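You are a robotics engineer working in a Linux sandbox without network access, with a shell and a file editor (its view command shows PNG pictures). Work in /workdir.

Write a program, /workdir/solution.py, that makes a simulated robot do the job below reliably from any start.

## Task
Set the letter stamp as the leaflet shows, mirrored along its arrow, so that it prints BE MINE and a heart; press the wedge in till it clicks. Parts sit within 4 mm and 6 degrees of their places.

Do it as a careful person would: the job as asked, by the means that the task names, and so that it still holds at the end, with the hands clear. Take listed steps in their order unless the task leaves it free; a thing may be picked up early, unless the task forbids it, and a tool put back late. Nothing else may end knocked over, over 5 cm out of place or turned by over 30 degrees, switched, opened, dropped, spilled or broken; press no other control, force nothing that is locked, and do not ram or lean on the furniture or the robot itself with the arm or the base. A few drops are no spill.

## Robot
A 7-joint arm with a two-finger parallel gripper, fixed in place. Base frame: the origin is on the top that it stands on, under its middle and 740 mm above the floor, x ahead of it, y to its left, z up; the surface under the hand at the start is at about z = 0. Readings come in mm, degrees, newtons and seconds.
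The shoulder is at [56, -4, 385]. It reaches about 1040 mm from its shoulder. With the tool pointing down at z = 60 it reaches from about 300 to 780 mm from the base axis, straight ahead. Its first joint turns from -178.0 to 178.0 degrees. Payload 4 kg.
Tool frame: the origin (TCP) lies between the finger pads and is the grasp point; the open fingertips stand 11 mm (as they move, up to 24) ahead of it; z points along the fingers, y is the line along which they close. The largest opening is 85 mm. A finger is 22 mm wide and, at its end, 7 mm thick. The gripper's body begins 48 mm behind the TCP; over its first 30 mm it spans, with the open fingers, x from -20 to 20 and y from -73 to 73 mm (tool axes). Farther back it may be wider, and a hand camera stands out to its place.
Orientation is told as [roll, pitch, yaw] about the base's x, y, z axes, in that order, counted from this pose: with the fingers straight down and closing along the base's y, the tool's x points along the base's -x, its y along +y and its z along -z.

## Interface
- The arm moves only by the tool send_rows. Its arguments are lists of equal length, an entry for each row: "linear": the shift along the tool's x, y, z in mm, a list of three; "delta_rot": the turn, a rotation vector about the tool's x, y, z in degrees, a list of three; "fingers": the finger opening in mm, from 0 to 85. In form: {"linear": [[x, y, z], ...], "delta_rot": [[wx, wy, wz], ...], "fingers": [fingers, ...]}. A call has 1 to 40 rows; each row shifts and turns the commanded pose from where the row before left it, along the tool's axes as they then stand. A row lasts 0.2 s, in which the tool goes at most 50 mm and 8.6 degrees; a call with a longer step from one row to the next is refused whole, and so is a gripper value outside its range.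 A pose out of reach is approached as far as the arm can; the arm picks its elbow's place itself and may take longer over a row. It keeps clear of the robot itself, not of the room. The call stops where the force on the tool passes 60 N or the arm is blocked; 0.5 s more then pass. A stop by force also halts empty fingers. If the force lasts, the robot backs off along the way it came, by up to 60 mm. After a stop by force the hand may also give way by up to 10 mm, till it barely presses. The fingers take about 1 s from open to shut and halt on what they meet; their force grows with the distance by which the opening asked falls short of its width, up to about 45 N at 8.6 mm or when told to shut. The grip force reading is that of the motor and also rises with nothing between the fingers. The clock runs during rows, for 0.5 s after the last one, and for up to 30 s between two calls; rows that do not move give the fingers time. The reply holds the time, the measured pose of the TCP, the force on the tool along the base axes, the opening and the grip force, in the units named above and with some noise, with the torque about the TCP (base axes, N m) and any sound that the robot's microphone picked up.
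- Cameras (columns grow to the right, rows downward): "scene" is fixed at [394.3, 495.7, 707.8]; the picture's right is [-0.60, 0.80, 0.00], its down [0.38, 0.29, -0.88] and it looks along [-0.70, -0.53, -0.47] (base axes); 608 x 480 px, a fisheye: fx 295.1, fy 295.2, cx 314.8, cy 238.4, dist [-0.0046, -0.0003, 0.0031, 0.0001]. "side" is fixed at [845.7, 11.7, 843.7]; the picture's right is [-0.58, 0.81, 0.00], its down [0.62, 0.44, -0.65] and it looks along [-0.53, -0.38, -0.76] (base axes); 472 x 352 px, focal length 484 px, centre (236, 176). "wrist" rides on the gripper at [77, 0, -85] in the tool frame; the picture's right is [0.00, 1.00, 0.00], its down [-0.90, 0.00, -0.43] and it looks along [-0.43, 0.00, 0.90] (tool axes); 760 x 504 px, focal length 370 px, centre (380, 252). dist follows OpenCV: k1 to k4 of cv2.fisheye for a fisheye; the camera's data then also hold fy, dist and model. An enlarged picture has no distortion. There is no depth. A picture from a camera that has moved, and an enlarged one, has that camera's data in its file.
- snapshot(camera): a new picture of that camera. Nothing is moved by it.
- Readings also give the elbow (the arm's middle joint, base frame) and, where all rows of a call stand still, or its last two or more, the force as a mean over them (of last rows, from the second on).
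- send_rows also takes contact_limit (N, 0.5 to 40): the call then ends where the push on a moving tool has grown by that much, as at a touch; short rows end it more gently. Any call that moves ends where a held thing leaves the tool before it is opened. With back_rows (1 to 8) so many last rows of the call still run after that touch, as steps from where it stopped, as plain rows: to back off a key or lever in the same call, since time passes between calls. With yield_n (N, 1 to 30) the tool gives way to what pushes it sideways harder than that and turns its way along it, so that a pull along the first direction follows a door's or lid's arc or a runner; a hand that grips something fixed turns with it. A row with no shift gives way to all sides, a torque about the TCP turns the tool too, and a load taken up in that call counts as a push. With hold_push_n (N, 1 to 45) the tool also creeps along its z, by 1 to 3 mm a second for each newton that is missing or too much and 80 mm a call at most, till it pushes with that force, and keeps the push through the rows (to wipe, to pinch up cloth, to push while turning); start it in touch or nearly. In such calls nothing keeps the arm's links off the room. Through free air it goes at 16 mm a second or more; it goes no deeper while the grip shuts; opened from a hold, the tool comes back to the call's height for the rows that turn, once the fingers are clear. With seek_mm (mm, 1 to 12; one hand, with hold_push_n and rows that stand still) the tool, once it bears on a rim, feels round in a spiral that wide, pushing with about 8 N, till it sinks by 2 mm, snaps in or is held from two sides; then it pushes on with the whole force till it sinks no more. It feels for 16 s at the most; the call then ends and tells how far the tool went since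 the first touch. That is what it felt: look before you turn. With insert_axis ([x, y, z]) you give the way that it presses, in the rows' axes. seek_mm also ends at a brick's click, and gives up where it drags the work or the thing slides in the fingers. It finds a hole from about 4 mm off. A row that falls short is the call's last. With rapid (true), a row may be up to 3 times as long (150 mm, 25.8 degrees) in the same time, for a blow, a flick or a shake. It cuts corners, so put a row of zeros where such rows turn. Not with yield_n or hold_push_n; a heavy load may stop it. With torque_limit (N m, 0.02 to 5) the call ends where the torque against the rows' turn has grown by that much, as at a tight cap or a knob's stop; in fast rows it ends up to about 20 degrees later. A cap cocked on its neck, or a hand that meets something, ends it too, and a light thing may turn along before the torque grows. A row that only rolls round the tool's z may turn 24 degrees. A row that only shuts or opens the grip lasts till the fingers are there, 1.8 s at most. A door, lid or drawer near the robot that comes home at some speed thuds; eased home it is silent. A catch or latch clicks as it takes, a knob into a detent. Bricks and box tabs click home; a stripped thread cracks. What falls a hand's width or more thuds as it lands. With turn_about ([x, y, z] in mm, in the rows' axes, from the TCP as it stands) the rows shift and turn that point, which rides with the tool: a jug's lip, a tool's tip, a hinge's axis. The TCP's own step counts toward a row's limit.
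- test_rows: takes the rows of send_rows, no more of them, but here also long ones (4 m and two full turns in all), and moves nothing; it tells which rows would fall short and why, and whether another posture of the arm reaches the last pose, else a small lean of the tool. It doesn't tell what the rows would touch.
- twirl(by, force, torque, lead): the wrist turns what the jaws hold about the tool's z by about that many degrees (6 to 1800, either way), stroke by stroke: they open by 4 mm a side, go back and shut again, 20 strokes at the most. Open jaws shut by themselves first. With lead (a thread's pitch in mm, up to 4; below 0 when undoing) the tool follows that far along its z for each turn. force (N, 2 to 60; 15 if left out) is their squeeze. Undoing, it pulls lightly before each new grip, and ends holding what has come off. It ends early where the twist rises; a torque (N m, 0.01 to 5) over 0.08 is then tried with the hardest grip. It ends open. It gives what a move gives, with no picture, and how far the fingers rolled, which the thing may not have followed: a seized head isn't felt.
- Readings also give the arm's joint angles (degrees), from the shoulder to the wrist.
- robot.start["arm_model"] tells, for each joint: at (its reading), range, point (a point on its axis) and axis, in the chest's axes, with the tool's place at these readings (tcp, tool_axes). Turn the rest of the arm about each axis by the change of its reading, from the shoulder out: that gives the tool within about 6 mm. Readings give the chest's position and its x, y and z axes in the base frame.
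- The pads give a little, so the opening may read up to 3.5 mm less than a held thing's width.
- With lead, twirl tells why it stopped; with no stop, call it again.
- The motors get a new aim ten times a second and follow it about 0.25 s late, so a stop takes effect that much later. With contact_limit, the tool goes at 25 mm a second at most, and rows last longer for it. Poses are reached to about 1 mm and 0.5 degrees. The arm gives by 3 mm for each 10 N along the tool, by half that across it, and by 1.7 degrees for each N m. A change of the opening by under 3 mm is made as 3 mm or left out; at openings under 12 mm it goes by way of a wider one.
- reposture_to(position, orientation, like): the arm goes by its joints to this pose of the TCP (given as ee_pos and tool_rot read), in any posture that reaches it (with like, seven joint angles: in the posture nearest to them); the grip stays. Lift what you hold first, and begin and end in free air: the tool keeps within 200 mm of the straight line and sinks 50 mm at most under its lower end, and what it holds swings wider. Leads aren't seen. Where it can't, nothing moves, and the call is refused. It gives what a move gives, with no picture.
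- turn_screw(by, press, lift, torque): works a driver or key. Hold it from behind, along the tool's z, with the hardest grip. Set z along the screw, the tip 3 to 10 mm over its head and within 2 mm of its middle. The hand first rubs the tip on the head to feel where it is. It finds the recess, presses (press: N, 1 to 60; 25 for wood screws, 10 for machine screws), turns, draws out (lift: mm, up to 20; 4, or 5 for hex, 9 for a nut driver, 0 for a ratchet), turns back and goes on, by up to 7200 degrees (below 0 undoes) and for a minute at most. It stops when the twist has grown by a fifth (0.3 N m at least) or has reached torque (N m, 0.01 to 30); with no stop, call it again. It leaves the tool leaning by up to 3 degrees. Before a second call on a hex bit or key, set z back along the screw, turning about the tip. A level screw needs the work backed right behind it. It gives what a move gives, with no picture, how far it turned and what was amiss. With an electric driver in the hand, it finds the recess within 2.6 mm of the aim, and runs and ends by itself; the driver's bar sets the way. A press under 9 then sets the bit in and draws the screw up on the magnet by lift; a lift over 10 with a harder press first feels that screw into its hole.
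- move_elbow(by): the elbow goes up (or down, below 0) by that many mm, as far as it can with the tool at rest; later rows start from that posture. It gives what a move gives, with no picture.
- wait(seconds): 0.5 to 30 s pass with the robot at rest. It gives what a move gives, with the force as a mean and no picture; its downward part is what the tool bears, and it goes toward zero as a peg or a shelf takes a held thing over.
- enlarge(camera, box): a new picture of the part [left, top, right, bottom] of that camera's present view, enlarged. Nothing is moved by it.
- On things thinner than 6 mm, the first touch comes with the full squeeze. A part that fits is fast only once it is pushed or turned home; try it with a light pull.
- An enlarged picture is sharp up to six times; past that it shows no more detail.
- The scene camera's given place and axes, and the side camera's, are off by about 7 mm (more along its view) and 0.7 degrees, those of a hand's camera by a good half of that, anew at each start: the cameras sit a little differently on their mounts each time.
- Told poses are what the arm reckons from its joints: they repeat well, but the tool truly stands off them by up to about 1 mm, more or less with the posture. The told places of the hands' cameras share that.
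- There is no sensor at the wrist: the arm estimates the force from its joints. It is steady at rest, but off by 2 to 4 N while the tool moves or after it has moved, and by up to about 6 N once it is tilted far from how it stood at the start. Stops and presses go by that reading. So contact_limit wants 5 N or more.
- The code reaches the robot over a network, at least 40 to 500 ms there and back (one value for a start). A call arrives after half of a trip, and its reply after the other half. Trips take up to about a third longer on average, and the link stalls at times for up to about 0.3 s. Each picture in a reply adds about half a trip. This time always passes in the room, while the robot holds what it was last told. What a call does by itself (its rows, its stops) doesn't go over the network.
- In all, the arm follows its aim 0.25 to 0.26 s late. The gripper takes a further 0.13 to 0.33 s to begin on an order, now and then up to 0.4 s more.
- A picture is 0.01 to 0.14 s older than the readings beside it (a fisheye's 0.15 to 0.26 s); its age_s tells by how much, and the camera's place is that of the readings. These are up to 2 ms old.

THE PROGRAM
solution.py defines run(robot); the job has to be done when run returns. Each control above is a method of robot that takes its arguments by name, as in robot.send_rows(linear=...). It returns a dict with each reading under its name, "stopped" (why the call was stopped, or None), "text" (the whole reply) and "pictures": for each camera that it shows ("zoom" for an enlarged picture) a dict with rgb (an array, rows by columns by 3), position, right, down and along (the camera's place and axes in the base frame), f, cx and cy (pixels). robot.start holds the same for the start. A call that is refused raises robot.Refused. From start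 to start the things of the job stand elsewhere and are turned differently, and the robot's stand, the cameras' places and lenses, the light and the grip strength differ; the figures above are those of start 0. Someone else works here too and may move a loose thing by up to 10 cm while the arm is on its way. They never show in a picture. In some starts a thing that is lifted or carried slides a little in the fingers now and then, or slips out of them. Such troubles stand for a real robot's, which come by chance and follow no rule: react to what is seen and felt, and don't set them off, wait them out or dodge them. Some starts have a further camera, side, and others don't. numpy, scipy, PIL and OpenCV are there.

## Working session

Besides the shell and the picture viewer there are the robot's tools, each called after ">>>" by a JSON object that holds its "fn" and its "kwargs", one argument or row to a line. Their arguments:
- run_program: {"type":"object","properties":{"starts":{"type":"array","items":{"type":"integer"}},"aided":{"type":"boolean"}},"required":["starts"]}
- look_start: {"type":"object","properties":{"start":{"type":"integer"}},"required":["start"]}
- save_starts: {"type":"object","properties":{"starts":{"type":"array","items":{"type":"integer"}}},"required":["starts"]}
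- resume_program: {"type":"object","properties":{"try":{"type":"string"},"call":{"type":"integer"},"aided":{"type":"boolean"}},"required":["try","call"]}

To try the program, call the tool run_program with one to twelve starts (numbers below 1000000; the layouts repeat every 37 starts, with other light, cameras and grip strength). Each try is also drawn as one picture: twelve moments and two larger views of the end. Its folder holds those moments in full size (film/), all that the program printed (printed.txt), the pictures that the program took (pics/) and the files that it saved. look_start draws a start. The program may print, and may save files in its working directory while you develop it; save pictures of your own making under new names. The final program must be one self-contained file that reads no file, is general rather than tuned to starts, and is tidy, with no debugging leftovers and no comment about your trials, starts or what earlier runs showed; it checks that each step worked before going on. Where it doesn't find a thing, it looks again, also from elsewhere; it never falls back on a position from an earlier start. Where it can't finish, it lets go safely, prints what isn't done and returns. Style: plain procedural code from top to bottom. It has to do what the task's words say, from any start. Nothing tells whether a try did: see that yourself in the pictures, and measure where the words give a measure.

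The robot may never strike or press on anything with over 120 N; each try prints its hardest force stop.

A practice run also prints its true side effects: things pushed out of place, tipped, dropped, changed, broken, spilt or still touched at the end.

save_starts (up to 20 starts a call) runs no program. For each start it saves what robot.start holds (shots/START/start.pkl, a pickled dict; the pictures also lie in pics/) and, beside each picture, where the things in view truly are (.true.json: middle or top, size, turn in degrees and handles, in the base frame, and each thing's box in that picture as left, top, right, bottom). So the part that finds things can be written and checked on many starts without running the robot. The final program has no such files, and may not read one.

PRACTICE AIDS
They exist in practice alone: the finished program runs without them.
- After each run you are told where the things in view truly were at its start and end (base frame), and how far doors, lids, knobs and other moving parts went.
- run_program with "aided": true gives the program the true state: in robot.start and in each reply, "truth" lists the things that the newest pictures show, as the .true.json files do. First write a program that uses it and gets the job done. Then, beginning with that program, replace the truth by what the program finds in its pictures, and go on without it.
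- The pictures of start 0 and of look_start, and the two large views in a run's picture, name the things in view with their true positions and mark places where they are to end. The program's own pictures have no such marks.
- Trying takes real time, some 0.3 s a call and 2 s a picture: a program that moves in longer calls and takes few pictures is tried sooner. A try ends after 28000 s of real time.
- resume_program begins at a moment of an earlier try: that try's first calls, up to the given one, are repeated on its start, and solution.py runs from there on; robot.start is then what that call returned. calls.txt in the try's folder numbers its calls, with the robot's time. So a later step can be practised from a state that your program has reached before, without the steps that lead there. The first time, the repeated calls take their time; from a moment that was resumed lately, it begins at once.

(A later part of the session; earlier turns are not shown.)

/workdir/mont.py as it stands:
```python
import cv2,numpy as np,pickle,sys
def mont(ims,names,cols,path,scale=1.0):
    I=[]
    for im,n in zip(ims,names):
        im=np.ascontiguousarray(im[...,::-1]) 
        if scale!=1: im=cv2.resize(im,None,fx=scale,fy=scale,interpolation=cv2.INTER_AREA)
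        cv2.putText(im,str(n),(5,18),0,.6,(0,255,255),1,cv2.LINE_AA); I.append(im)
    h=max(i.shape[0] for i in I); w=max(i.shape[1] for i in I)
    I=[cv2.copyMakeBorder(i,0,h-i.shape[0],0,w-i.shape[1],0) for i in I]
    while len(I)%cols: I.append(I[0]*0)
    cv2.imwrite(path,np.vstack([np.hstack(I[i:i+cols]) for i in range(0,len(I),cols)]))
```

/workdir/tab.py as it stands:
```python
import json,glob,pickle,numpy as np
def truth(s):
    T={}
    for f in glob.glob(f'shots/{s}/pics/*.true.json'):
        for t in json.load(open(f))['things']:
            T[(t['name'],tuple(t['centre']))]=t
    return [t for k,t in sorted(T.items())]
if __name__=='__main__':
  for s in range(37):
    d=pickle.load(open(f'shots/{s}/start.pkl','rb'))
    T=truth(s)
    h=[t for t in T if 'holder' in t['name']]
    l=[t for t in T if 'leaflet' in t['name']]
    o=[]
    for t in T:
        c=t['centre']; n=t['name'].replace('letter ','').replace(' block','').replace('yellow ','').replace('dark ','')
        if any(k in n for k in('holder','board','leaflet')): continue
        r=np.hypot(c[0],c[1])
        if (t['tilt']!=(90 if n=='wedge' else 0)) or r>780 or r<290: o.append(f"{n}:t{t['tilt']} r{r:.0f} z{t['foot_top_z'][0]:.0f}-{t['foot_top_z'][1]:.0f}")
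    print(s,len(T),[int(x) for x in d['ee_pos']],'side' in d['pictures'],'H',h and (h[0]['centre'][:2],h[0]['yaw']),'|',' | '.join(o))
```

View /workdir/start0/pics/000_wrist.png

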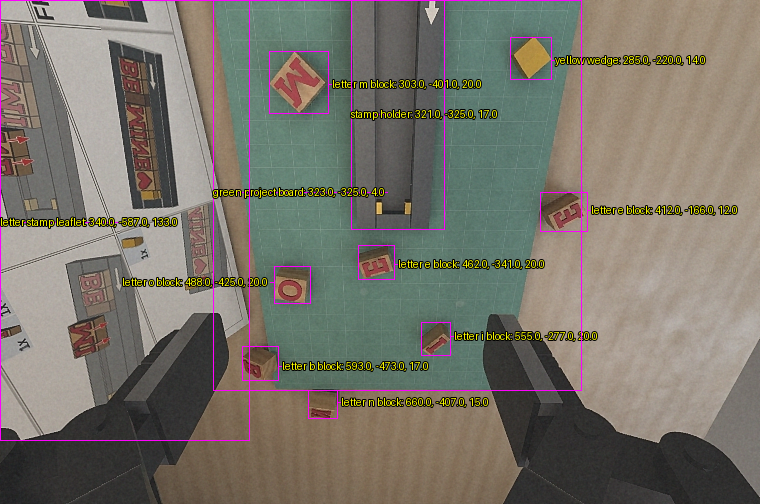

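View /workdir/start0/pics/000_scene.png

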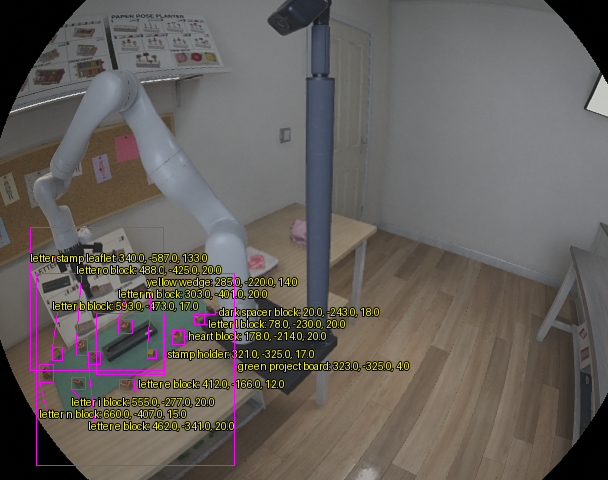

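```bash
cd /workdir && cat t2.py t3.py && python3 -c "
from tab import truth
import json
for t in truth(3): print(json.dumps(t))
"; ls runs/007_start21 runs/007_start21/pics | head -80; ls pics
```

```text
from dev.core0 import *
import pickle
from tab import truth
np.set_printoptions(precision=2,suppress=True,linewidth=200)
def holder(L=103.6,Wd=33.2,top=25):
    S=prism([(-L,8),(L,8),(L,top),(-L,top)],Wd)
    S+=flat([(89.6,-26.9),(89.6,-22.9),(67.6,-22.9),(67.6,-19.9),(57.6,-24.9),(67.6,-29.9),(67.6,-26.9)],top+.2)
    for s in (-1,1): S+=flat([(-89.4,s*10.5),(-78.4,s*10.5),(-78.4,s*15.3),(-89.4,s*15.3)],top)
    return S
res={}
for s in (21,34):
    o=pickle.load(open(f'runs/007_start{s}/out.pkl','rb'))
    h=[t for t in o['truth'] if 'holder' in t['name']][0]
    T=frame(Rotation.from_euler('z',h['yaw'],degrees=True).as_matrix(),h['centre'][:2]+[0]);M=np.eye(4)
    S=holder();m=edges(S,3)
    V=[mk(o[k]) for k in o if k.startswith('all')]
    T,M,e=align(m,V,T,M,[12,12,8,8,5,3,2,1,1],[1e-3,1e-3,1e9,1e12,1e12,1],[1e-3]*3+[1]*3)
    print(s,T[:3,3],np.degrees(np.arctan2(T[1,0],T[0,0])),h['centre'],'M',M[:3,3],np.degrees(Rotation.from_matrix(M[:3,:3]).as_rotvec()),e)
    res[s]=(T,M)
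    rows={}
    for v in V:
        T2,_,e=align(m,[v],T,M,[1.5,1,.7,.5],[1e-3]*3+[1]*3,[1e12]*6); D=np.linalg.inv(T)@T2
        print('  ',apply(D,[0,0,25])-[0,0,25],np.degrees(Rotation.from_matrix(D[:3,:3]).as_rotvec()),round(e,3))
        P,n,off,w,_=measure(m,v,T2,M,1.0)
        for i in range(len(S)):
            k=(m['I']==i)&(w>.5)
            if k.sum()>1: rows.setdefault(i,[]).append((*(n[k].mean(0)@T2[:3,:3]),np.median(off[k])))
    if s==21:
      for i,r in sorted(rows.items()):
        r=np.array(r);d=np.linalg.solve(r[:,:3].T@r[:,:3]+.02*np.eye(3),r[:,:3].T@r[:,3]);print(i,np.array(S[i][0]),np.array(S[i][1]),len(r),d)
pickle.dump(res,open('cal.pkl','wb'))
from dev.core0 import *
import pickle
from scipy.optimize import least_squares
np.set_printoptions(precision=2,suppress=True,linewidth=200)
P0=dict(W=33.2,top=25,bot=8,az=25.4,ax0=89.6,ax1=67.6,ax2=57.6,ay=-25.1,aw=2.1,ah=5.1,c0=-89.4,c1=-78.6,ci=10.5,co=15.3,cz=25,rail=16.7,e0=-89.6,e1=89.6,ez=25)
def holder(p,L=103.7):
    S=prism([(-L,p['bot']),(L,p['bot']),(L,p['top']),(-L,p['top'])],p['W']);y=p['ay']
    S+=flat([(p['ax0'],y-p['aw']),(p['ax0'],y+p['aw']),(p['ax1'],y+p['aw']),(p['ax1'],y+p['ah']),(p['ax2'],y),(p['ax1'],y-p['ah']),(p['ax1'],y-p['aw'])],p['az'])
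    for s in (-1,1):
        S+=flat([(p['c0'],s*p['ci']),(p['c1'],s*p['ci']),(p['c1'],s*p['co']),(p['c0'],s*p['co'])],p['cz'])
        S+=flat([(-100,s*p['rail']),(100,s*p['rail'])],p['top'])[:1]
    S+=flat([(p['e0'],-9),(p['e0'],9)],p['ez'])[:1]+flat([(p['e1'],-14),(p['e1'],14)],p['ez'])[:1]
    return S
cal=pickle.load(open('cal.pkl','rb'))
G=[]
for s in (21,34):
    o=pickle.load(open(f'runs/007_start{s}/out.pkl','rb'));T,M=cal[s]
    for k in o:
        if k.startswith('all'): G.append([[mk(o[n+k[3:]]) for n in ('all','clip','arrow')],T.copy(),M])
p=dict(P0);keys=[k for k in p if k!='top']
base=edges(holder(P0),1.5); cnt=np.bincount(base['I'])
def model(p):
    S=holder(p);P=[]
    for (a,b,_,_),n in zip(S,cnt):
        t=(np.arange(n)+.5)/n;P.append(np.array(a)+np.outer(.5+(t-.5)*.85,np.subtract(b,a)))
    return dict(base,P=np.vstack(P))
for reach in (1.5,1,.8,.6,.5,.4,.4):
    m=model(p);dP=[(model({**p,k:p[k]+1})['P']-m['P']) for k in keys];A=[];B=[];Wt=[]
    for gi,(V,T,M) in enumerate(G):
        for v in V:
            P,n,off,w,_=measure(m,v,T,M,reach);J=np.zeros((len(P),len(keys)+6*len(G)))
            for j,d in enumerate(dP): J[:,j]=((d@T[:3,:3].T)*n).sum(1)
            J[:,len(keys)+6*gi:len(keys)+6*gi+6]=np.c_[n,np.cross(P-T[:3,3],n)];k=w>0;A.append(J[k]);B.append(off[k]);Wt.append(w[k])
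    A=np.vstack(A);B=np.concatenate(B);Wt=np.concatenate(Wt);d=np.zeros(A.shape[1])
    for it in range(5):
        w=Wt/(1+((B-A@d)/(reach*.4))**2)**2;d=np.linalg.solve(A.T@(A*w[:,None])+.01*np.eye(len(d)),A.T@(w*B))
    for j,k in enumerate(keys):p[k]+=d[j]
    for gi,g in enumerate(G): g[1]=step(g[1],d[len(keys)+6*gi:][:6],None)
    print(np.sqrt((w*(B-A@d)**2).sum()/w.sum()))
print({k:round(float(v),2) for k,v in p.items()})
for gi,(V,T,M) in enumerate(G):
    D=np.linalg.inv(cal[21 if gi<7 else 34][0])@T;print(apply(D,[0,0,25])-[0,0,25],np.degrees(Rotation.from_matrix(D[:3,:3]).as_rotvec()))
pickle.dump([np.linalg.inv(V[0]['told']@M)@T for V,T,M in G],open('rel.pkl','wb'))
# mount from relative poses
for s,gs in ((21,G[:7]),(34,G[7:])):
    def res(x,pri):
        M=frame(Rotation.from_rotvec(x[3:6]).as_matrix(),x[:3]);H=frame(Rotation.from_euler('z',x[9]).as_matrix(),x[6:9]);r=[]
        for V,T,M0 in gs:
            D=np.linalg.inv(H)@V[0]['told']@M@np.linalg.inv(V[0]['told']@M0)@T
            r+=[*(apply(D,[0,0,25])-[0,0,25])/.3,*np.degrees(Rotation.from_matrix(D[:3,:3]).as_rotvec())/[.3,.2,.1]]
        return np.r_[r,x[:3]/4,np.degrees(x[3:6])/pri,x[8]/.5]
    T=cal[s][0]
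    for pri in (.4,10):
        r=least_squares(res,np.r_[np.zeros(6),T[:3,3],np.arctan2(T[1,0],T[0,0])],args=(pri,));x=r.x
        print(s,pri,x[:3],np.degrees(x[3:6]),x[6:9],np.degrees(x[9]),r.cost)
    print(r.fun[:42].reshape(7,6)*[.3,.3,.3,.3,.2,.1])
{"name": "dark spacer block", "centre": [381.0, -151.0, 18.0], "size": [14.0, 30.0, 20.0], "yaw": 133.0, "tilt": 0, "foot_top_z": [8.0, 28.0], "box": [538, 367, 552, 381]}
{"name": "green project board", "centre": [564.0, 105.0, 4.0], "size": [640.0, 280.0, 8.0], "yaw": -135.0, "tilt": 0, "foot_top_z": [0.0, 8.0], "box": [337, 291, 575, 472]}
{"name": "heart block", "centre": [285.0, -50.0, 20.0], "size": [28.0, 30.0, 24.0], "yaw": 142.0, "tilt": 0, "foot_top_z": [8.0, 32.0], "box": [535, 398, 556, 421]}
{"name": "letter b block", "centre": [865.0, 166.0, 11.0], "size": [21.0, 30.0, 24.0], "yaw": -56.0, "tilt": 90, "foot_top_z": [0.0, 21.0], "box": [390, 303, 402, 314]}
{"name": "letter e block", "centre": [431.0, 211.0, 9.0], "size": [18.0, 30.0, 24.0], "yaw": -118.0, "tilt": 90, "foot_top_z": [0.0, 18.0], "box": [444, 405, 461, 421]}
{"name": "letter e block", "centre": [686.0, 245.0, 20.0], "size": [18.0, 30.0, 24.0], "yaw": 152.0, "tilt": 0, "foot_top_z": [8.0, 32.0], "box": [395, 343, 406, 355]}
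{"name": "letter i block", "centre": [587.0, 297.0, 20.0], "size": [11.0, 30.0, 24.0], "yaw": 145.0, "tilt": 0, "foot_top_z": [8.0, 32.0], "box": [394, 373, 407, 384]}
{"name": "letter l block", "centre": [324.0, -1.0, 20.0], "size": [16.0, 30.0, 24.0], "yaw": -123.0, "tilt": 0, "foot_top_z": [8.0, 32.0], "box": [520, 398, 536, 417]}
{"name": "letter m block", "centre": [605.0, -33.0, 20.0], "size": [31.0, 30.0, 24.0], "yaw": -118.0, "tilt": 0, "foot_top_z": [8.0, 32.0], "box": [475, 334, 489, 348]}
{"name": "letter n block", "centre": [774.0, 312.0, 20.0], "size": [24.0, 30.0, 24.0], "yaw": 149.0, "tilt": 0, "foot_top_z": [8.0, 32.0], "box": [364, 329, 375, 341]}
{"name": "letter o block", "centre": [752.0, 150.0, 20.0], "size": [26.0, 30.0, 24.0], "yaw": -145.0, "tilt": 0, "foot_top_z": [8.0, 32.0], "box": [410, 320, 422, 334]}
{"name": "letter stamp leaflet", "centre": [760.0, -70.0, 133.0], "size": [420.0, 193.0, 265.0], "yaw": -135.0, "tilt": 0, "foot_top_z": [0.0, 265.0], "box": [400, 229, 539, 360]}
{"name": "stamp holder", "centre": [563.0, 103.0, 17.0], "size": [207.0, 66.0, 17.0], "yaw": -135.0, "tilt": 0, "foot_top_z": [8.0, 25.0], "box": [420, 337, 496, 394]}
{"name": "yellow wedge", "centre": [473.0, 236.0, 6.0], "size": [12.0, 20.0, 22.0], "yaw": 53.0, "tilt": 90, "foot_top_z": [0.0, 12.0], "box": [431, 400, 442, 411]}
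runs/007_start21:
calls.txt
film
film.png
out.pkl
pics
printed.txt
solution.py

runs/007_start21/pics:
000_scene.json
000_scene.png
000_side.json
000_side.png
000_wrist.json
000_wrist.png
004_zoom.json
004_zoom.png
005_zoom.json
005_zoom.png
006_zoom.json
006_zoom.png
010_zoom.json
010_zoom.png
011_zoom.json
011_zoom.png
012_zoom.json
012_zoom.png
016_zoom.json
016_zoom.png
017_zoom.json
017_zoom.png
018_zoom.json
018_zoom.png
022_zoom.json
022_zoom.png
023_zoom.json
023_zoom.png
024_zoom.json
024_zoom.png
028_zoom.json
028_zoom.png
029_zoom.json
029_zoom.png
030_zoom.json
030_zoom.png
034_zoom.json
034_zoom.png
035_zoom.json
035_zoom.png
036_zoom.json
036_zoom.png
040_zoom.json
040_zoom.png
041_zoom.json
041_zoom.png
042_zoom.json
042_zoom.png
045_zoom.json
045_zoom.png
049_zoom.json
049_zoom.png
053_zoom.json
053_zoom.png
057_zoom.json
057_zoom.png
061_zoom.json
061_zoom.png
064_zoom.json
064_zoom.png
068_zoom.json
068_zoom.png
072_zoom.json
072_zoom.png
075_zoom.json
075_zoom.png
079_zoom.json
079_zoom.png
082_zoom.json
082_zoom.png
a.png
all_scene0.png
all_scene1.png
all_side0.png
all_side1.png
all_wrist0.png
all_wrist1.png
b.png
hold.png
leaf.png
```

```bash
cd /workdir && python3 tab.py; python3 t5.py | cut -c1-900; cat solution.py | tail -15
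```

```text
0 14 [374, -344, 255] True H ([321.0, -325.0], 180.0) | spacer:t0 r244 z8-28 | heart:t0 r278 z8-32 | b:t28 r759 z0-35 | l:t0 r243 z8-32 | n:t20 r775 z0-30
1 9 [226, 432, 326] True H [] | heart:t21 r243 z0-32
2 13 [360, 224, 318] True H ([457.0, 139.0], -135.0) | heart:t0 r265 z8-32 | l:t0 r221 z8-32 | wedge:t63 r810 z-2-26
3 14 [497, 148, 281] True H ([563.0, 103.0], -135.0) | heart:t0 r289 z8-32 | b:t90 r881 z0-21 | e:t90 r480 z0-18 | n:t0 r835 z8-32
4 13 [241, 453, 346] True H ([275.0, 571.0], -90.0) | spacer:t90 r397 z0-14 | heart:t21 r497 z0-36 | b:t24 r825 z0-34 | n:t0 r831 z8-32
5 9 [229, 452, 285] True H [] | heart:t20 r442 z0-32 | b:t90 r737 z0-21
6 12 [324, 265, 279] True H ([528.0, 139.0], -135.0) | i:t0 r861 z0-24 | n:t0 r814 z8-32
7 14 [542, 36, 267] True H ([528.0, 139.0], -135.0) | heart:t25 r524 z0-37 | i:t0 r842 z8-32 | n:t0 r864 z8-32
8 13 [469, -96, 354] True H ([528.0, 68.0], -135.0) | heart:t0 r281 z8-32 | i:t27 r813 z0-35 | n:t90 r605 z0-24
9 11 [395, 371, 316] True H ([598.0, 139.0], -135.0) | e:t90 r337 z0-18
10 11 [476, 270, 356] True H [] | n:t0 r941 z8-32 | wedge:t104 r740 z0-25
11 14 [232, 393, 282] True H ([325.0, 321.0], -90.0) | spacer:t90 r406 z0-14 | l:t0 r243 z8-32 | wedge:t80 r738 z-2-14
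12 9 [327, 325, 325] True H [] | spacer:t18 r288 z0-28 | b:t0 r792 z8-32
13 14 [540, 259, 267] True H ([598.0, 139.0], -135.0) | o:t0 r809 z8-32 | wedge:t80 r781 z-2-14
14 14 [520, 165, 313] True H ([598.0, 139.0], -135.0) | b:t0 r784 z8-32 | o:t0 r809 z8-32 | wedge:t90 r827 z8-20
15 11 [334, 323, 259] True H ([492.0, 32.0], -135.0) | 
16 14 [51, -421, 291] True H ([139.0, -528.0], 135.0) | spacer:t0 r248 z8-28 | b:t90 r856 z0-21 | n:t0 r826 z8-32
17 12 [412, 353, 269] True H ([457.0, 68.0], -135.0) | 
18 9 [245, 467, 316] True H [] | b:t0 r871 z8-32 | n:t0 r859 z8-32
19 13 [382, -195, 259] True H ([498.0, -38.0], -45.0) | spacer:t30 r616 z0-33 | heart:t0 r785 z8-32 | n:t23 r485 z0-35
20 12 [452, 311, 319] True H ([457.0, 68.0], -135.0) | heart:t0 r191 z8-32 | e:t29 r497 z0-35
21 14 [436, 199, 313] True H ([528.0, 139.0], -135.0) | wedge:t62 r815 z-2-19
22 12 [407, 176, 353] True H ([422.0, 33.0], -135.0) | wedge:t80 r423 z-2-14
23 13 [384, 200, 281] True H ([325.0, 421.0], -90.0) | b:t22 r794 z0-33 | i:t90 r510 z0-11 | wedge:t80 r687 z-2-14
24 9 [360, 407, 321] True H [] | b:t0 r796 z8-32
25 12 [525, 246, 306] True H ([492.0, 32.0], -135.0) | b:t0 r782 z8-32 | n:t90 r754 z0-24
26 11 [502, -207, 317] True H [] | heart:t13 r399 z0-33 | e:t90 r499 z0-18
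27 13 [270, 371, 355] True H ([379.0, 325.0], 0.0) | heart:t0 r794 z8-32 | n:t18 r484 z0-34
28 9 [263, 475, 274] True H [] | spacer:t90 r352 z0-14 | wedge:t90 r815 z8-20
29 9 [305, 448, 253] True H [] | b:t20 r726 z0-35
30 14 [500, 213, 345] True H ([325.0, 321.0], -90.0) | l:t0 r243 z8-32
31 13 [538, 74, 344] True H ([492.0, 32.0], -135.0) | e:t90 r276 z0-18 | i:t24 r648 z0-34 | n:t18 r795 z0-32
32 13 [520, -156, 326] True H ([563.0, 103.0], -135.0) | heart:t24 r386 z0-35 | n:t0 r864 z8-32 | wedge:t90 r888 z0-12
33 12 [506, -196, 356] True H ([498.0, -38.0], -45.0) | 
34 13 [387, 256, 265] True H ([492.0, 103.0], -135.0) | e:t0 r250 z8-32 | l:t0 r253 z8-32 | wedge:t80 r492 z-2-14
35 14 [450, -178, 356] True H ([457.0, -3.0], -135.0) | b:t90 r715 z0-21 | e:t0 r274 z8-32 | l:t0 r243 z8-32
36 13 [543, 5, 294] True H ([422.0, 33.0], -135.0) | heart:t0 r287 z8-32 | e:t0 r232 z0-24 | n:t16 r750 z0-33
letter b block [ -8.9 -11.4] [ 9.  11.4] [[(-6.8, 9.8), (-8.1, 7.4), (-8.1, 4.8), (-7.1, 2.8), (-5.1, 1.1), (-6.4, 0.6), (-7.8, -0.6), (-8.9, -3.2), (-8.9, -5.9), (-7.8, -8.8), (-6.4, -10.3), (-3.4, -11.4), (8.9, -11.4), (9.0, -7.6), (7.0, -7.4), (6.7, -6.6), (6.8, 7.2), (8.9, 7.5), (8.9, 11.3), (-3.1, 11.4), (-4.9, 10.9)], [(-4.1, -3.0), (-3.2, -1.9), (-2.2, -1.6), (2.2, -1.6), (2.4, -7.1), (-1.9, -7.4), (-3.2, -7.0), (-4.3, -5.2)], [(-3.3, 6.4), (-1.6, 7.4), (2.2, 7.3), (2.5, 6.3), (2.4, 2.4), (-1.3, 2.1), (-2.5, 2.5), (-3.6, 4.1)]]
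letter e block [ -7.2 -11.3] [ 7.5 11.8] [[(7.1, 11.8), (-6.6, 11.5), (-6.9, 5.0), (-4.3, 4.8), (-2.8, 7.7), (1.1, 7.7), (1.6, 7.2), (1.8, 2.8), (1.4, 2.2), (-5.9, 2.2), (-6.1, -1.3), (-5.3, -1.8), (1.2, -1.9), (1.8, -6.9), (1.0, -7.4), (-3.3, -7.2), (-4.3, -4.4), (-7.2, -4.6), (-6.7, -11.2), (7.3, -11.3), (7.4, -7.5), (5.6, -6.9), (5.5, 5.5), (6.0, 7.5), (7.5, 8.0)]]
letter m block [-13.9 -11.5] [14.  11.6] [[(14.0, 11.4), (8.6, 11.6), (7.2, 11.2), (-0.2, -2.4), (-6.9, 11.0), (-7.7, 11.6), (-13.8, 11.4), (-13.9, 7.5), (-11.3, 6.9), (-11.2, 3.2), (-11.3, -5.8), (-11.9, -7.2), (-13.6, -7.7), (-13.6, -11.5), (-4.9, -11.4), (-4.9, -7.8), (-6.8, -6.8), (-6.8, 0.3), (-5.9, -0.5), (-1.4, -9.2), (0.1, -9.7), (1.1, -9.4), (6.0, 0.1), (7.0, 1.0), (7.2, -5.8), (6.6, -7.2), (5.2, -7.6), (5.2, -11.5), (13.4, -11.5), (13.6, -7.6), (12.0, -7.2), (11.4, -5.9), (11.3, 6.3), (11.8, 7.3), (13.9, 7.5)]]
letter i block [ -3.9 -11.4] [ 4.  11.4] [[(3.8, 11.4), (-3.9, 11.2), (-3.9, 7.7), (-2.1, 7.3), (-1.9, -6.9), (-2.3, -7.5), (-3.9, -7.7), (-3.7, -11.4), (4.0, -11.2), (4.0, -7.7), (1.9, -7.0), (2.0, 7.0), (4.0, 7.6)]]
letter n block [-10.4 -11.4] [10.2 11.4] [[(-10.3, 11.3), (-10.4, 7.8), (-8.4, 7.0), (-8.2, -11.4), (-5.9, -11.2), (4.2, 2.4), (4.4, -6.9), (1.9, -7.5), (1.9, -11.2), (9.8, -11.3), (9.9, -7.8), (7.9, -7.0), (8.0, 7.2), (10.2, 7.7), (10.2, 11.2), (5.3, 11.4), (-4.3, -1.6), (-4.5, 7.0), (-1.8, 7.7), (-1.8, 11.3)]]
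heart block [-11.8 -11. ] [11.8 10.1] [[(-9.0, 9.5), (-10.3, 8.4), (-11.5, 6.3), (-11.8, 3.5), (-11.3, 1.8), (-8.7, -2.4), (-0.6, -10.8), (0.4, -11.0), (8.4, -2.8), (10.5, -0.1), (11.4, 1.8), (11.8, 3.9), (11.3, 7.0), (8.9, 9.6), (7.4, 10.1), (6.2, 10.1), (3.5, 9.1), (-0.1, 5.5), (-3.1, 8.7), (-4.7, 9.7), (-6.8, 10.1)]]
letter l block [ -6.4 -11.2] [ 6.4 11.3] [[(-1.0, 11.3), (-1.1, 7.6), (1.2, 6.9), (1.2, -7.0), (-2.8, -7.4), (-3.2, -6.9), (-3.5, -3.2), (-6.4, -3.4), (-6.0, -11.1), (6.1, -11.2), (6.4, -7.6), (4.7, -7.0), (4.8, 6.9), (6.4, 7.6), (6.3, 11.2)]]
letter o block [-11.4 -11.4] [11.3 11.4] [[(-3.4, 11.1), (-6.9, 9.5), (-9.2, 7.2), (-10.1, 5.8), (-11.4, 0.9), (-11.4, -1.2), (-10.9, -3.9), (-8.8, -7.7), (-7.4, -9.1), (-5.2, -10.4), (-1.0, -11.4), (3.7, -10.9), (7.4, -9.0), (9.6, -6.4), (10.6, -4.6), (11.3, -0.8), (11.3, 1.3), (10.6, 4.5), (9.0, 7.3), (7.1, 9.2), (5.2, 10.3), (1.9, 11.3), (-1.1, 11.4)], [(-2.9, 7.0), (-1.2, 7.4), (2.4, 7.1), (4.6, 5.8), (5.9, 3.8), (6.5, 1.3), (6.2, -2.9), (5.2, -5.0), (3.3, -6.8), (1.9, -7.3), (-2.2, -7.2), (-4.3, -6.3), (-6.2, -4.0), (-6.9, -1.2), (-6.7, 2.3), (-5.3, 5.4)]]
{'name': 'yellow wedge', 'centre': [421.0, 255.0, 6.0], 'size': [12.0, 20.0, 22.0], 'yaw': 124.0, 'tilt': 80, 'foot_top_z': [-2.0, 14.0]}
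0 135.351 0.08543648327354648
90 109.501526 0.057659264669085955
180 214.4281 0.07340494023921623
270 134.82596 0.06574908212235281
[[  0.09   0.82   0.57 420.94]
 [ -0.15   0.58  -0.8  256.11]
 [ -0.98  -0.01   0.18   6.16]
 [  0.     0.     0.     1.  ]]
def zoom_fixed(robot,name,P,half):
    c=robot.start['pictures'][name]; H,W=c['rgb'].shape[:2]
    q=np.array([c['right'],c['down'],c['along']])@(np.array(P)-c['position']); u=c['cx']+c['f']*q[0]/q[2]; v=c['cy']+c['f']*q[1]/q[2]
    h=c['f']*half/q[2]; w=h*W/H
    return robot.enlarge(camera=name,box=[int(max(0,u-w)),int(max(0,v-h)),int(min(W,u+w)),int(min(H,v+h))])['pictures']['zoom']
def run(robot):
    note(robot.start); load_arm(robot.start)
    R=down(-140)
    A=np.array([330,250,41.]);B=np.array([560,470,41.])
    qa=ik(A,R)[0];note(robot.reposture_to(position=(A+[0,0,60]).tolist(),orientation=rpy(R),like=qa.tolist()))
    settle(robot,6,0);go(robot,A,R,0,step=10)
    qb=ik(B,R)[0];print([fk(np.radians(qa+(qb-qa)*t))[0].round(1).tolist() for t in np.linspace(0,1,9)])
    r=note(robot.reposture_to(position=B.tolist(),orientation=rpy(R),like=qb.tolist()));print(r['text'])
    go(robot,S['p']+[0,0,80],R,0)
    print(go(robot,[900,700,100],R,0)['text'][:600])
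```

View /workdir/pics/leaf.png

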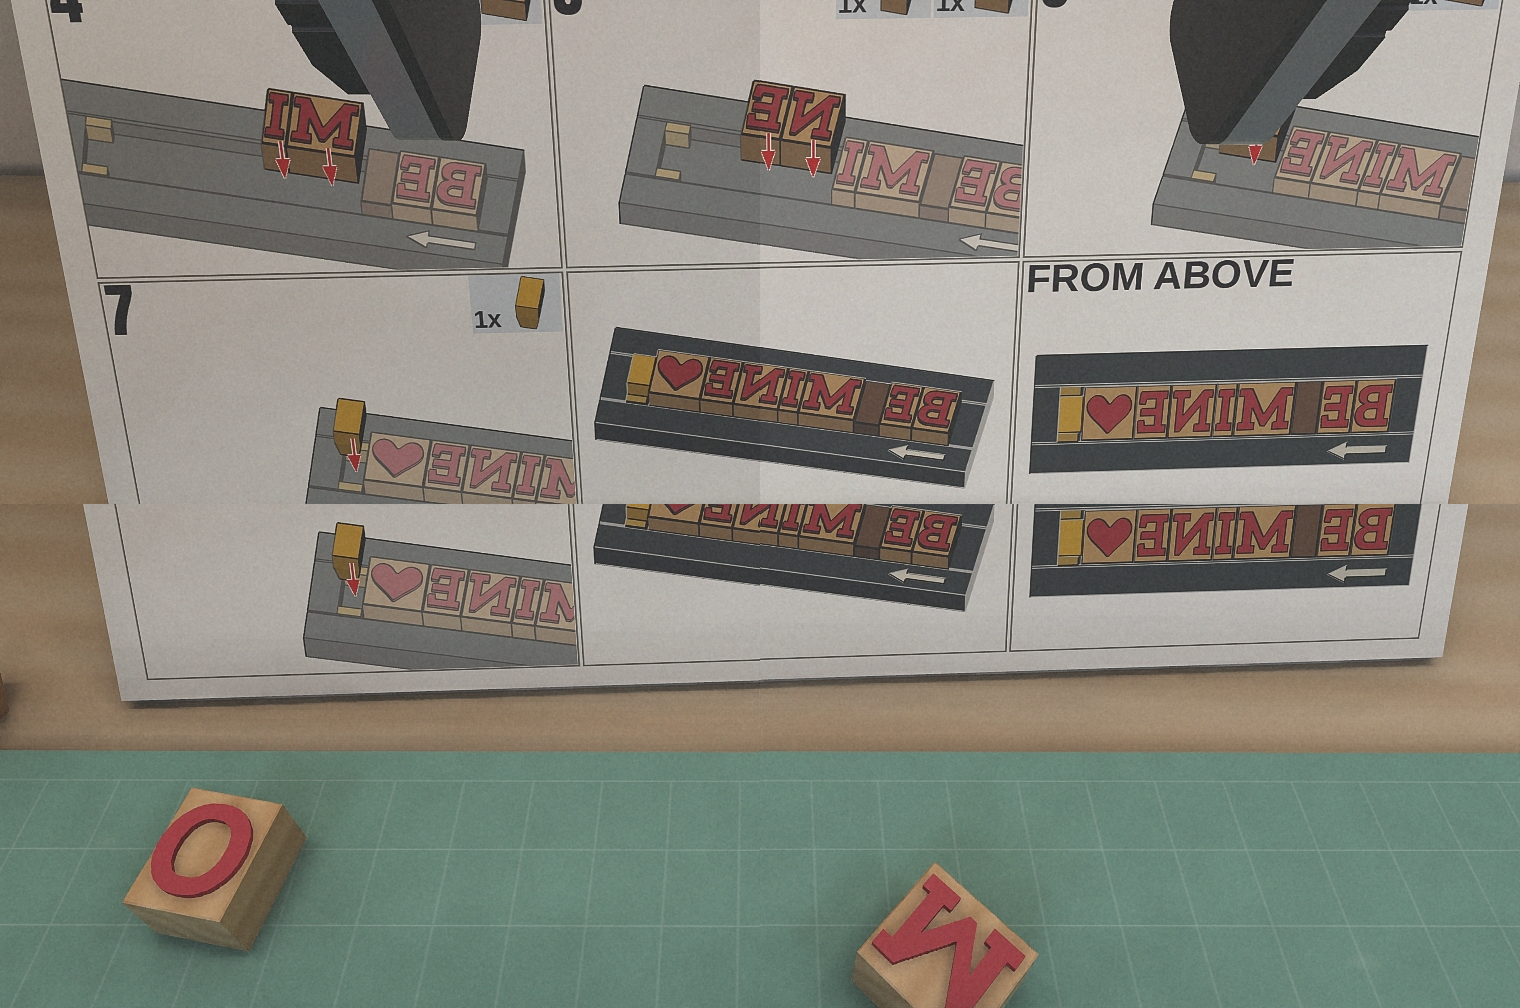

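View /workdir/pics/all_wrist0.png

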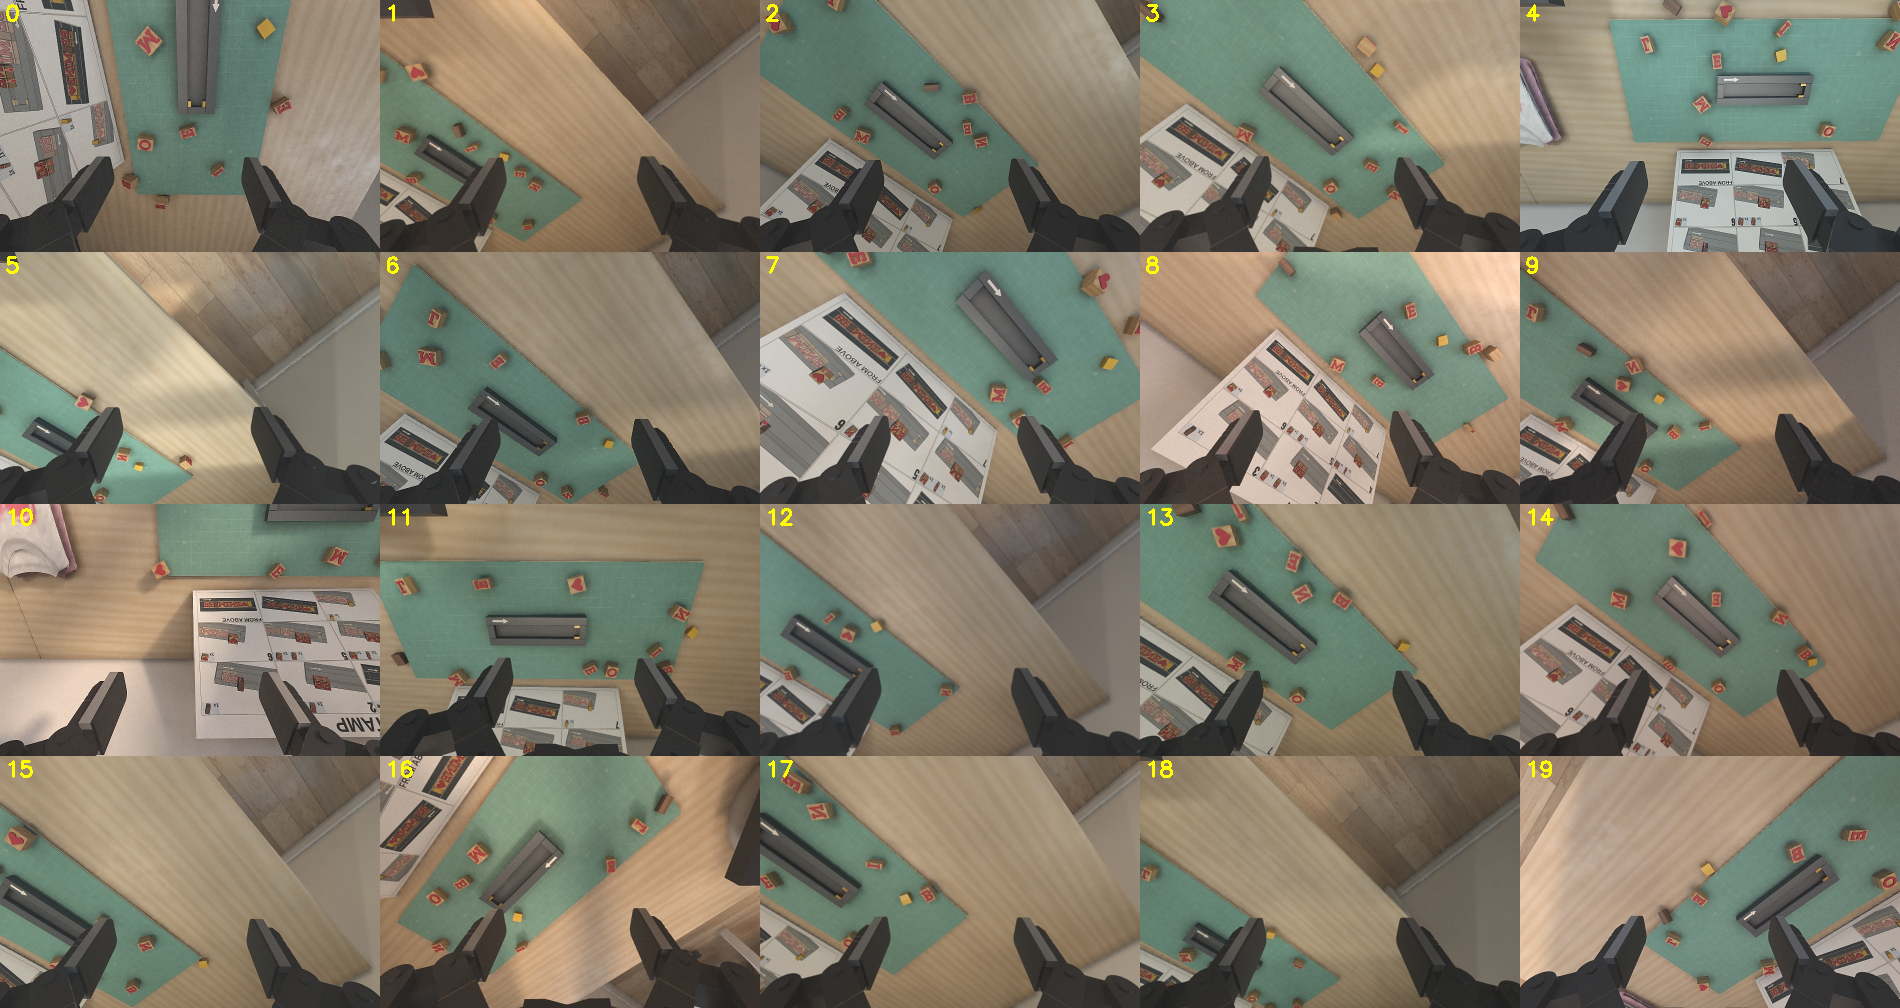

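```bash
cd /workdir && python3 -c "
import pickle,numpy as np
from mont import mont
o=pickle.load(open('runs/007_start21/out.pkl','rb'))
ks=[k for k in o if k!='truth']
print(ks)
ks=[k for k in ks if not k.startswith(('all','clip','arrow'))][:24]
mont([o[k]['rgb'] for k in ks],ks,6,'pics/a.png',.4)
d=pickle.load(open('shots/0/start.pkl','rb'));print(d['arm_model'])
"
```

```text
['all0', 'clip0', 'arrow0', 'all45', 'clip45', 'arrow45', 'all90', 'clip90', 'arrow90', 'all135', 'clip135', 'arrow135', 'all180', 'clip180', 'arrow180', 'all-135', 'clip-135', 'arrow-135', 'all-90', 'clip-90', 'arrow-90', 'letter b block0', 'letter b block1', 'letter b block2', 'letter e block0', 'letter e block1', 'letter e block2', 'dark spacer block0', 'dark spacer block1', 'dark spacer block2', 'letter m block0', 'letter m block1', 'letter m block2', 'letter i block0', 'letter i block1', 'letter i block2', 'letter n block0', 'letter n block1', 'letter n block2', 'heart block0', 'heart block1', 'heart block2', 'yellow wedge1', 'letter l block0', 'letter l block1', 'letter l block2', 'letter o block0', 'letter o block1', 'letter o block2']
{'at': [-44.24, 30.07, 5.32, 95.82, -3.29, 54.25, -129.27], 'range': [[-175.0, 175.0], [-126.0, 126.0], [-175.0, 175.0], [2.0, 145.0], [-175.0, 175.0], [-117.0, 117.0], [-175.0, 175.0]], 'point': [[60.0, 0.0, -128.3], [56.3, -3.9, 0.0], [127.3, -82.0, 182.1], [207.7, -151.3, 363.9], [319.4, -278.2, 241.8], [374.0, -344.7, 179.9], [374.1, -344.5, 12.5]], 'axis': [[0.0, 0.0, 1.0], [0.6976, 0.7164, 0.0], [-0.359, 0.3496, -0.8654], [0.7522, 0.6573, -0.0465], [-0.5134, 0.6287, 0.5841], [0.7747, 0.6324, 0.0001], [-0.0002, 0.0, 1.0]], 'slides': [False, False, False, False, False, False, False], 'tcp': [374.1, -344.5, -129.6], 'tool_axes': [[-1.0, 0.0008, -0.0002],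 [0.0008, 1.0, 0.0], [0.0002, 0.0, -1.0]]}
```

View /workdir/pics/a.png

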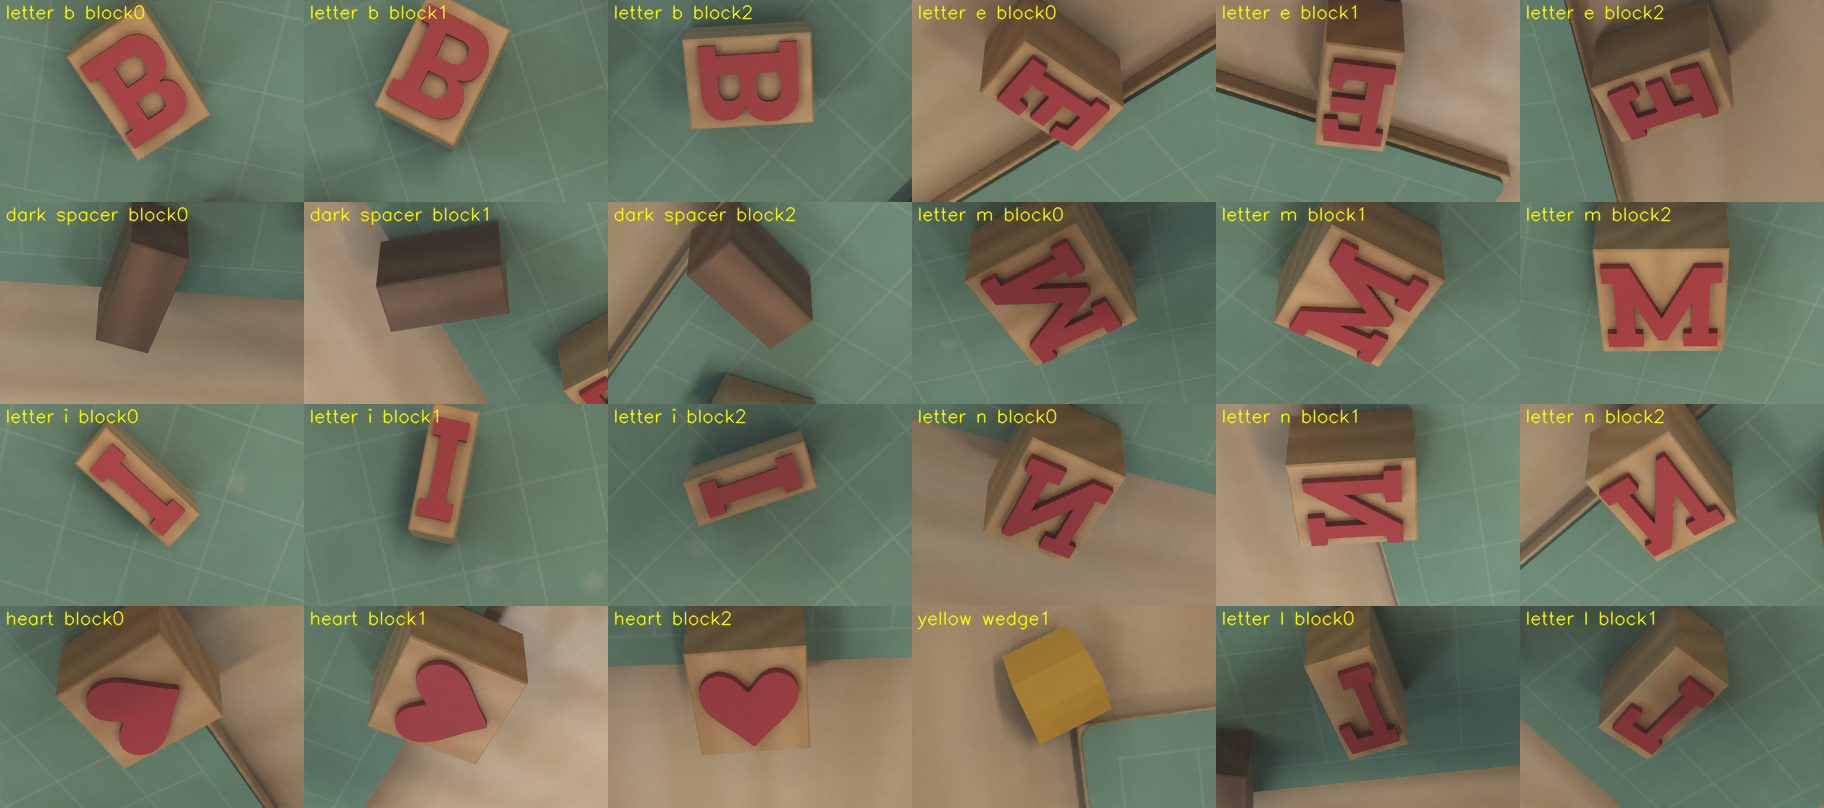

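```bash
cd /workdir && python3 t3.py | sed -n 8p; python3 - <<'E'
import pickle,numpy as np,cv2
np.set_printoptions(precision=2,suppress=True,linewidth=200)
for s in range(37):
    d=pickle.load(open(f'shots/{s}/start.pkl','rb'))
    L=np.log(cv2.GaussianBlur(d['pictures']['wrist']['rgb'].astype(np.float32),(0,0),1.5)+8)
    a=L[...,0]-L[...,1];b=L[...,1]-L[...,2];g=a<-.15
    t=(a>.1)&(b>.08)&(L[...,1]>4.4)
    print(s,np.round(d['joint angles']).astype(int).tolist(),d['chest position'],d['tool_rot'],np.percentile(a[g],[5,50,95]),np.median(b[g]).round(2),np.percentile(a[t],[5,50,95]),np.percentile(b[t],[5,50,95]))
E
```

```text
{'W': 33.17, 'top': 25.0, 'bot': 8.94, 'az': 25.4, 'ax0': 89.81, 'ax1': 67.74, 'ax2': 57.24, 'ay': -25.07, 'aw': 2.14, 'ah': 5.24, 'c0': -89.77, 'c1': -78.9, 'ci': 10.59, 'co': 15.35, 'cz': 24.96, 'rail': 16.59, 'e0': -90.25, 'e1': 89.95, 'ez': 24.53}
0 [-44, 30, 5, 96, -3, 54, -129] [0.2, -0.1, 384.9] [0.0, 0.0, 0.0] [-0.26 -0.23 -0.2 ] 0.1 [0.1  0.14 0.21] [0.12 0.18 0.23]
1 [66, 25, -4, 90, 2, 65, 109] [0.0, -0.0, 384.7] [0.0, 0.0, 0.0] [-0.19 -0.17 -0.16] 0.18 [0.11 0.17 0.21] [0.13 0.23 0.28]
2 [22, 16, -19, 106, 6, 59, 137] [-0.1, 0.1, 384.9] [0.0, 0.0, 0.0] [-0.26 -0.25 -0.22] 0.11 [0.1  0.12 0.16] [0.17 0.19 0.23]
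3 [-8, 34, -42, 93, 25, 62, 139] [-0.1, -0.0, 384.6] [0.0, 0.0, 0.0] [-0.24 -0.23 -0.2 ] 0.13 [0.11 0.13 0.2 ] [0.15 0.2  0.25]
4 [65, 27, -5, 82, 2, 71, 110] [0.1, 0.1, 384.6] [0.0, 0.0, 0.1] [-0.3  -0.29 -0.26] 0.08 [0.1  0.16 0.39] [0.09 0.18 0.43]
5 [65, 30, -7, 90, 4, 60, 107] [-0.0, -0.0, 384.8] [0.1, 0.0, -0.1] [-0.27 -0.26 -0.2 ] 0.11 [0.1  0.12 0.16] [0.14 0.18 0.23]
6 [38, 18, -8, 111, 3, 51, 132] [0.0, -0.0, 384.8] [0.0, 0.0, 0.0] [-0.27 -0.26 -0.22] 0.1 [0.1  0.11 0.15] [0.13 0.18 0.22]
7 [-29, 45, -60, 90, 41, 69, 142] [-0.1, -0.1, 384.9] [0.0, -0.2, 0.0] [-0.26 -0.25 -0.22] 0.09 [0.1  0.13 0.3 ] [0.13 0.18 0.27]
8 [23, 22, 51, 96, -18, 70, -148] [0.0, 0.1, 384.7] [0.0, -0.1, 0.0] [-0.18 -0.17 -0.15] 0.12 [0.12 0.18 0.24] [0.09 0.2  0.24]
9 [43, 30, -8, 83, 4, 67, 129] [-0.0, -0.1, 384.9] [0.0, 0.0, 0.0] [-0.2  -0.18 -0.16] 0.13 [0.13 0.16 0.21] [0.11 0.19 0.24]
10 [22, 29, -18, 79, 9, 74, 140] [0.1, 0.1, 384.6] [0.0, 0.0, 0.0] [-0.21 -0.19 -0.17] 0.14 [0.1  0.17 0.2 ] [0.09 0.2  0.24]
11 [61, 24, -7, 100, 4, 56, 110] [0.0, 0.1, 385.0] [0.0, 0.0, 0.1] [-0.25 -0.23 -0.21] 0.13 [0.11 0.13 0.16] [0.18 0.22 0.26]
12 [45, 20, -7, 98, 3, 62, 127] [-0.1, 0.1, 384.8] [0.0, -0.1, 0.0] [-0.25 -0.24 -0.2 ] 0.09 [0.1  0.12 0.16] [0.1  0.15 0.2 ]
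13 [18, 40, -19, 77, 14, 65, 142] [0.1, 0.1, 384.9] [0.0, 0.0, 0.0] [-0.25 -0.24 -0.21] 0.14 [0.1  0.12 0.21] [0.19 0.22 0.27]
14 [-8, 37, -47, 84, 28, 71, 137] [-0.0, 0.1, 384.7] [0.0, 0.0, 0.0] [-0.18 -0.17 -0.16] 0.13 [0.13 0.18 0.22] [0.11 0.19 0.25]
15 [43, 26, -9, 103, 5, 52, 126] [-0.0, -0.1, 384.7] [0.0, 0.0, 0.0] [-0.24 -0.23 -0.19] 0.14 [0.1  0.12 0.15] [0.15 0.19 0.24]
16 [-88, 22, 4, 101, -2, 57, -87] [0.1, -0.1, 385.1] [0.2, 0.1, -0.1] [-0.18 -0.16 -0.15] 0.16 [0.12 0.19 0.23] [0.11 0.23 0.27]
17 [42, 33, -4, 88, 2, 60, 133] [0.0, 0.2, 384.9] [0.1, 0.0, -0.1] [-0.22 -0.21 -0.19] 0.15 [0.11 0.13 0.17] [0.16 0.2  0.26]
18 [64, 31, -8, 82, 4, 67, 108] [-0.0, 0.1, 384.8] [0.0, -0.1, 0.0] [-0.26 -0.25 -0.21] 0.13 [0.1  0.12 0.17] [0.15 0.2  0.24]
19 [-13, 21, 24, 113, -11, 49, -137] [-0.1, -0.0, 385.0] [-0.1, -0.1, 0.1] [-0.22 -0.2  -0.18] 0.1 [0.12 0.14 0.17] [0.11 0.15 0.18]
20 [32, 31, -11, 82, 6, 68, 137] [-0.1, 0.1, 384.9] [0.0, 0.0, 0.0] [-0.27 -0.26 -0.21] 0.13 [0.1  0.12 0.15] [0.19 0.22 0.24]
21 [3, 25, -35, 97, 16, 62, 137] [0.0, -0.0, 384.8] [0.1, -0.1, 0.0] [-0.22 -0.2  -0.18] 0.16 [0.11 0.15 0.2 ] [0.16 0.22 0.27]
22 [-6, 19, -43, 99, 14, 67, 138] [-0.0, -0.1, 384.9] [-0.1, -0.1, -0.1] [-0.21 -0.2  -0.18] 0.13 [0.11 0.15 0.2 ] [0.11 0.2  0.25]
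23 [9, 22, -30, 109, 13, 53, 135] [-0.1, 0.1, 384.9] [0.0, -0.1, 0.1] [-0.27 -0.25 -0.22] 0.11 [0.1  0.11 0.19] [0.16 0.19 0.23]
24 [48, 31, -9, 81, 5, 68, 122] [-0.1, 0.2, 384.9] [0.1, 0.0, -0.1] [-0.21 -0.2  -0.17] 0.12 [0.11 0.13 0.18] [0.12 0.16 0.23]
25 [5, 41, -43, 77, 28, 73, 131] [-0.1, 0.1, 384.7] [0.0, 0.0, 0.0] [-0.25 -0.23 -0.21] 0.12 [0.1  0.13 0.16] [0.16 0.2  0.24]
26 [-7, 30, 30, 86, -16, 68, -141] [0.0, -0.0, 384.8] [0.0, -0.1, 0.0] [-0.26 -0.24 -0.2 ] 0.13 [0.1  0.11 0.2 ] [0.17 0.2  0.26]
27 [58, 19, -3, 93, 1, 68, 119] [-0.1, 0.0, 384.9] [0.0, 0.0, -0.1] [-0.27 -0.25 -0.22] 0.12 [0.1  0.11 0.19] [0.16 0.19 0.23]
28 [62, 35, -7, 83, 4, 62, 110] [0.1, -0.0, 384.7] [0.1, 0.0, 0.0] [-0.21 -0.2  -0.18] 0.14 [0.11 0.14 0.18] [0.14 0.19 0.23]
29 [57, 36, -8, 86, 5, 59, 115] [0.1, -0.1, 384.8] [0.0, 0.0, 0.0] [-0.22 -0.2  -0.17] 0.11 [0.11 0.14 0.18] [0.11 0.15 0.2 ]
30 [4, 32, -36, 81, 19, 73, 139] [-0.1, 0.1, 385.0] [0.1, 0.0, 0.0] [-0.23 -0.22 -0.18] 0.12 [0.12 0.14 0.18] [0.15 0.18 0.23]
31 [-22, 37, -55, 82, 30, 76, 146] [-0.1, -0.3, 384.8] [0.0, -0.1, 0.0] [-0.21 -0.2  -0.17] 0.15 [0.11 0.17 0.2 ] [0.13 0.22 0.27]
32 [7, 31, 41, 86, -21, 71, -142] [-0.1, 0.1, 384.9] [0.0, 0.0, 0.0] [-0.22 -0.2  -0.18] 0.14 [0.13 0.15 0.19] [0.16 0.21 0.25]
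33 [0, 29, 38, 82, -18, 75, -140] [0.0, -0.0, 384.8] [0.0, 0.1, 0.2] [-0.23 -0.22 -0.19] 0.12 [0.12 0.14 0.2 ] [0.15 0.19 0.23]
34 [30, 24, -12, 104, 6, 52, 136] [0.1, 0.2, 384.8] [0.0, 0.0, 0.0] [-0.18 -0.17 -0.15] 0.13 [0.12 0.17 0.22] [0.12 0.19 0.25]
35 [2, 21, 38, 94, -14, 70, -142] [0.0, -0.1, 384.9] [0.0, 0.0, 0.0] [-0.19 -0.18 -0.16] 0.18 [0.1  0.18 0.23] [0.13 0.24 0.29]
36 [-32, 42, -57, 88, 36, 71, 149] [-0.1, -0.1, 384.6] [0.1, -0.1, 0.0] [-0.22 -0.21 -0.18] 0.12 [0.12 0.16 0.24] [0.12 0.21 0.24]
```

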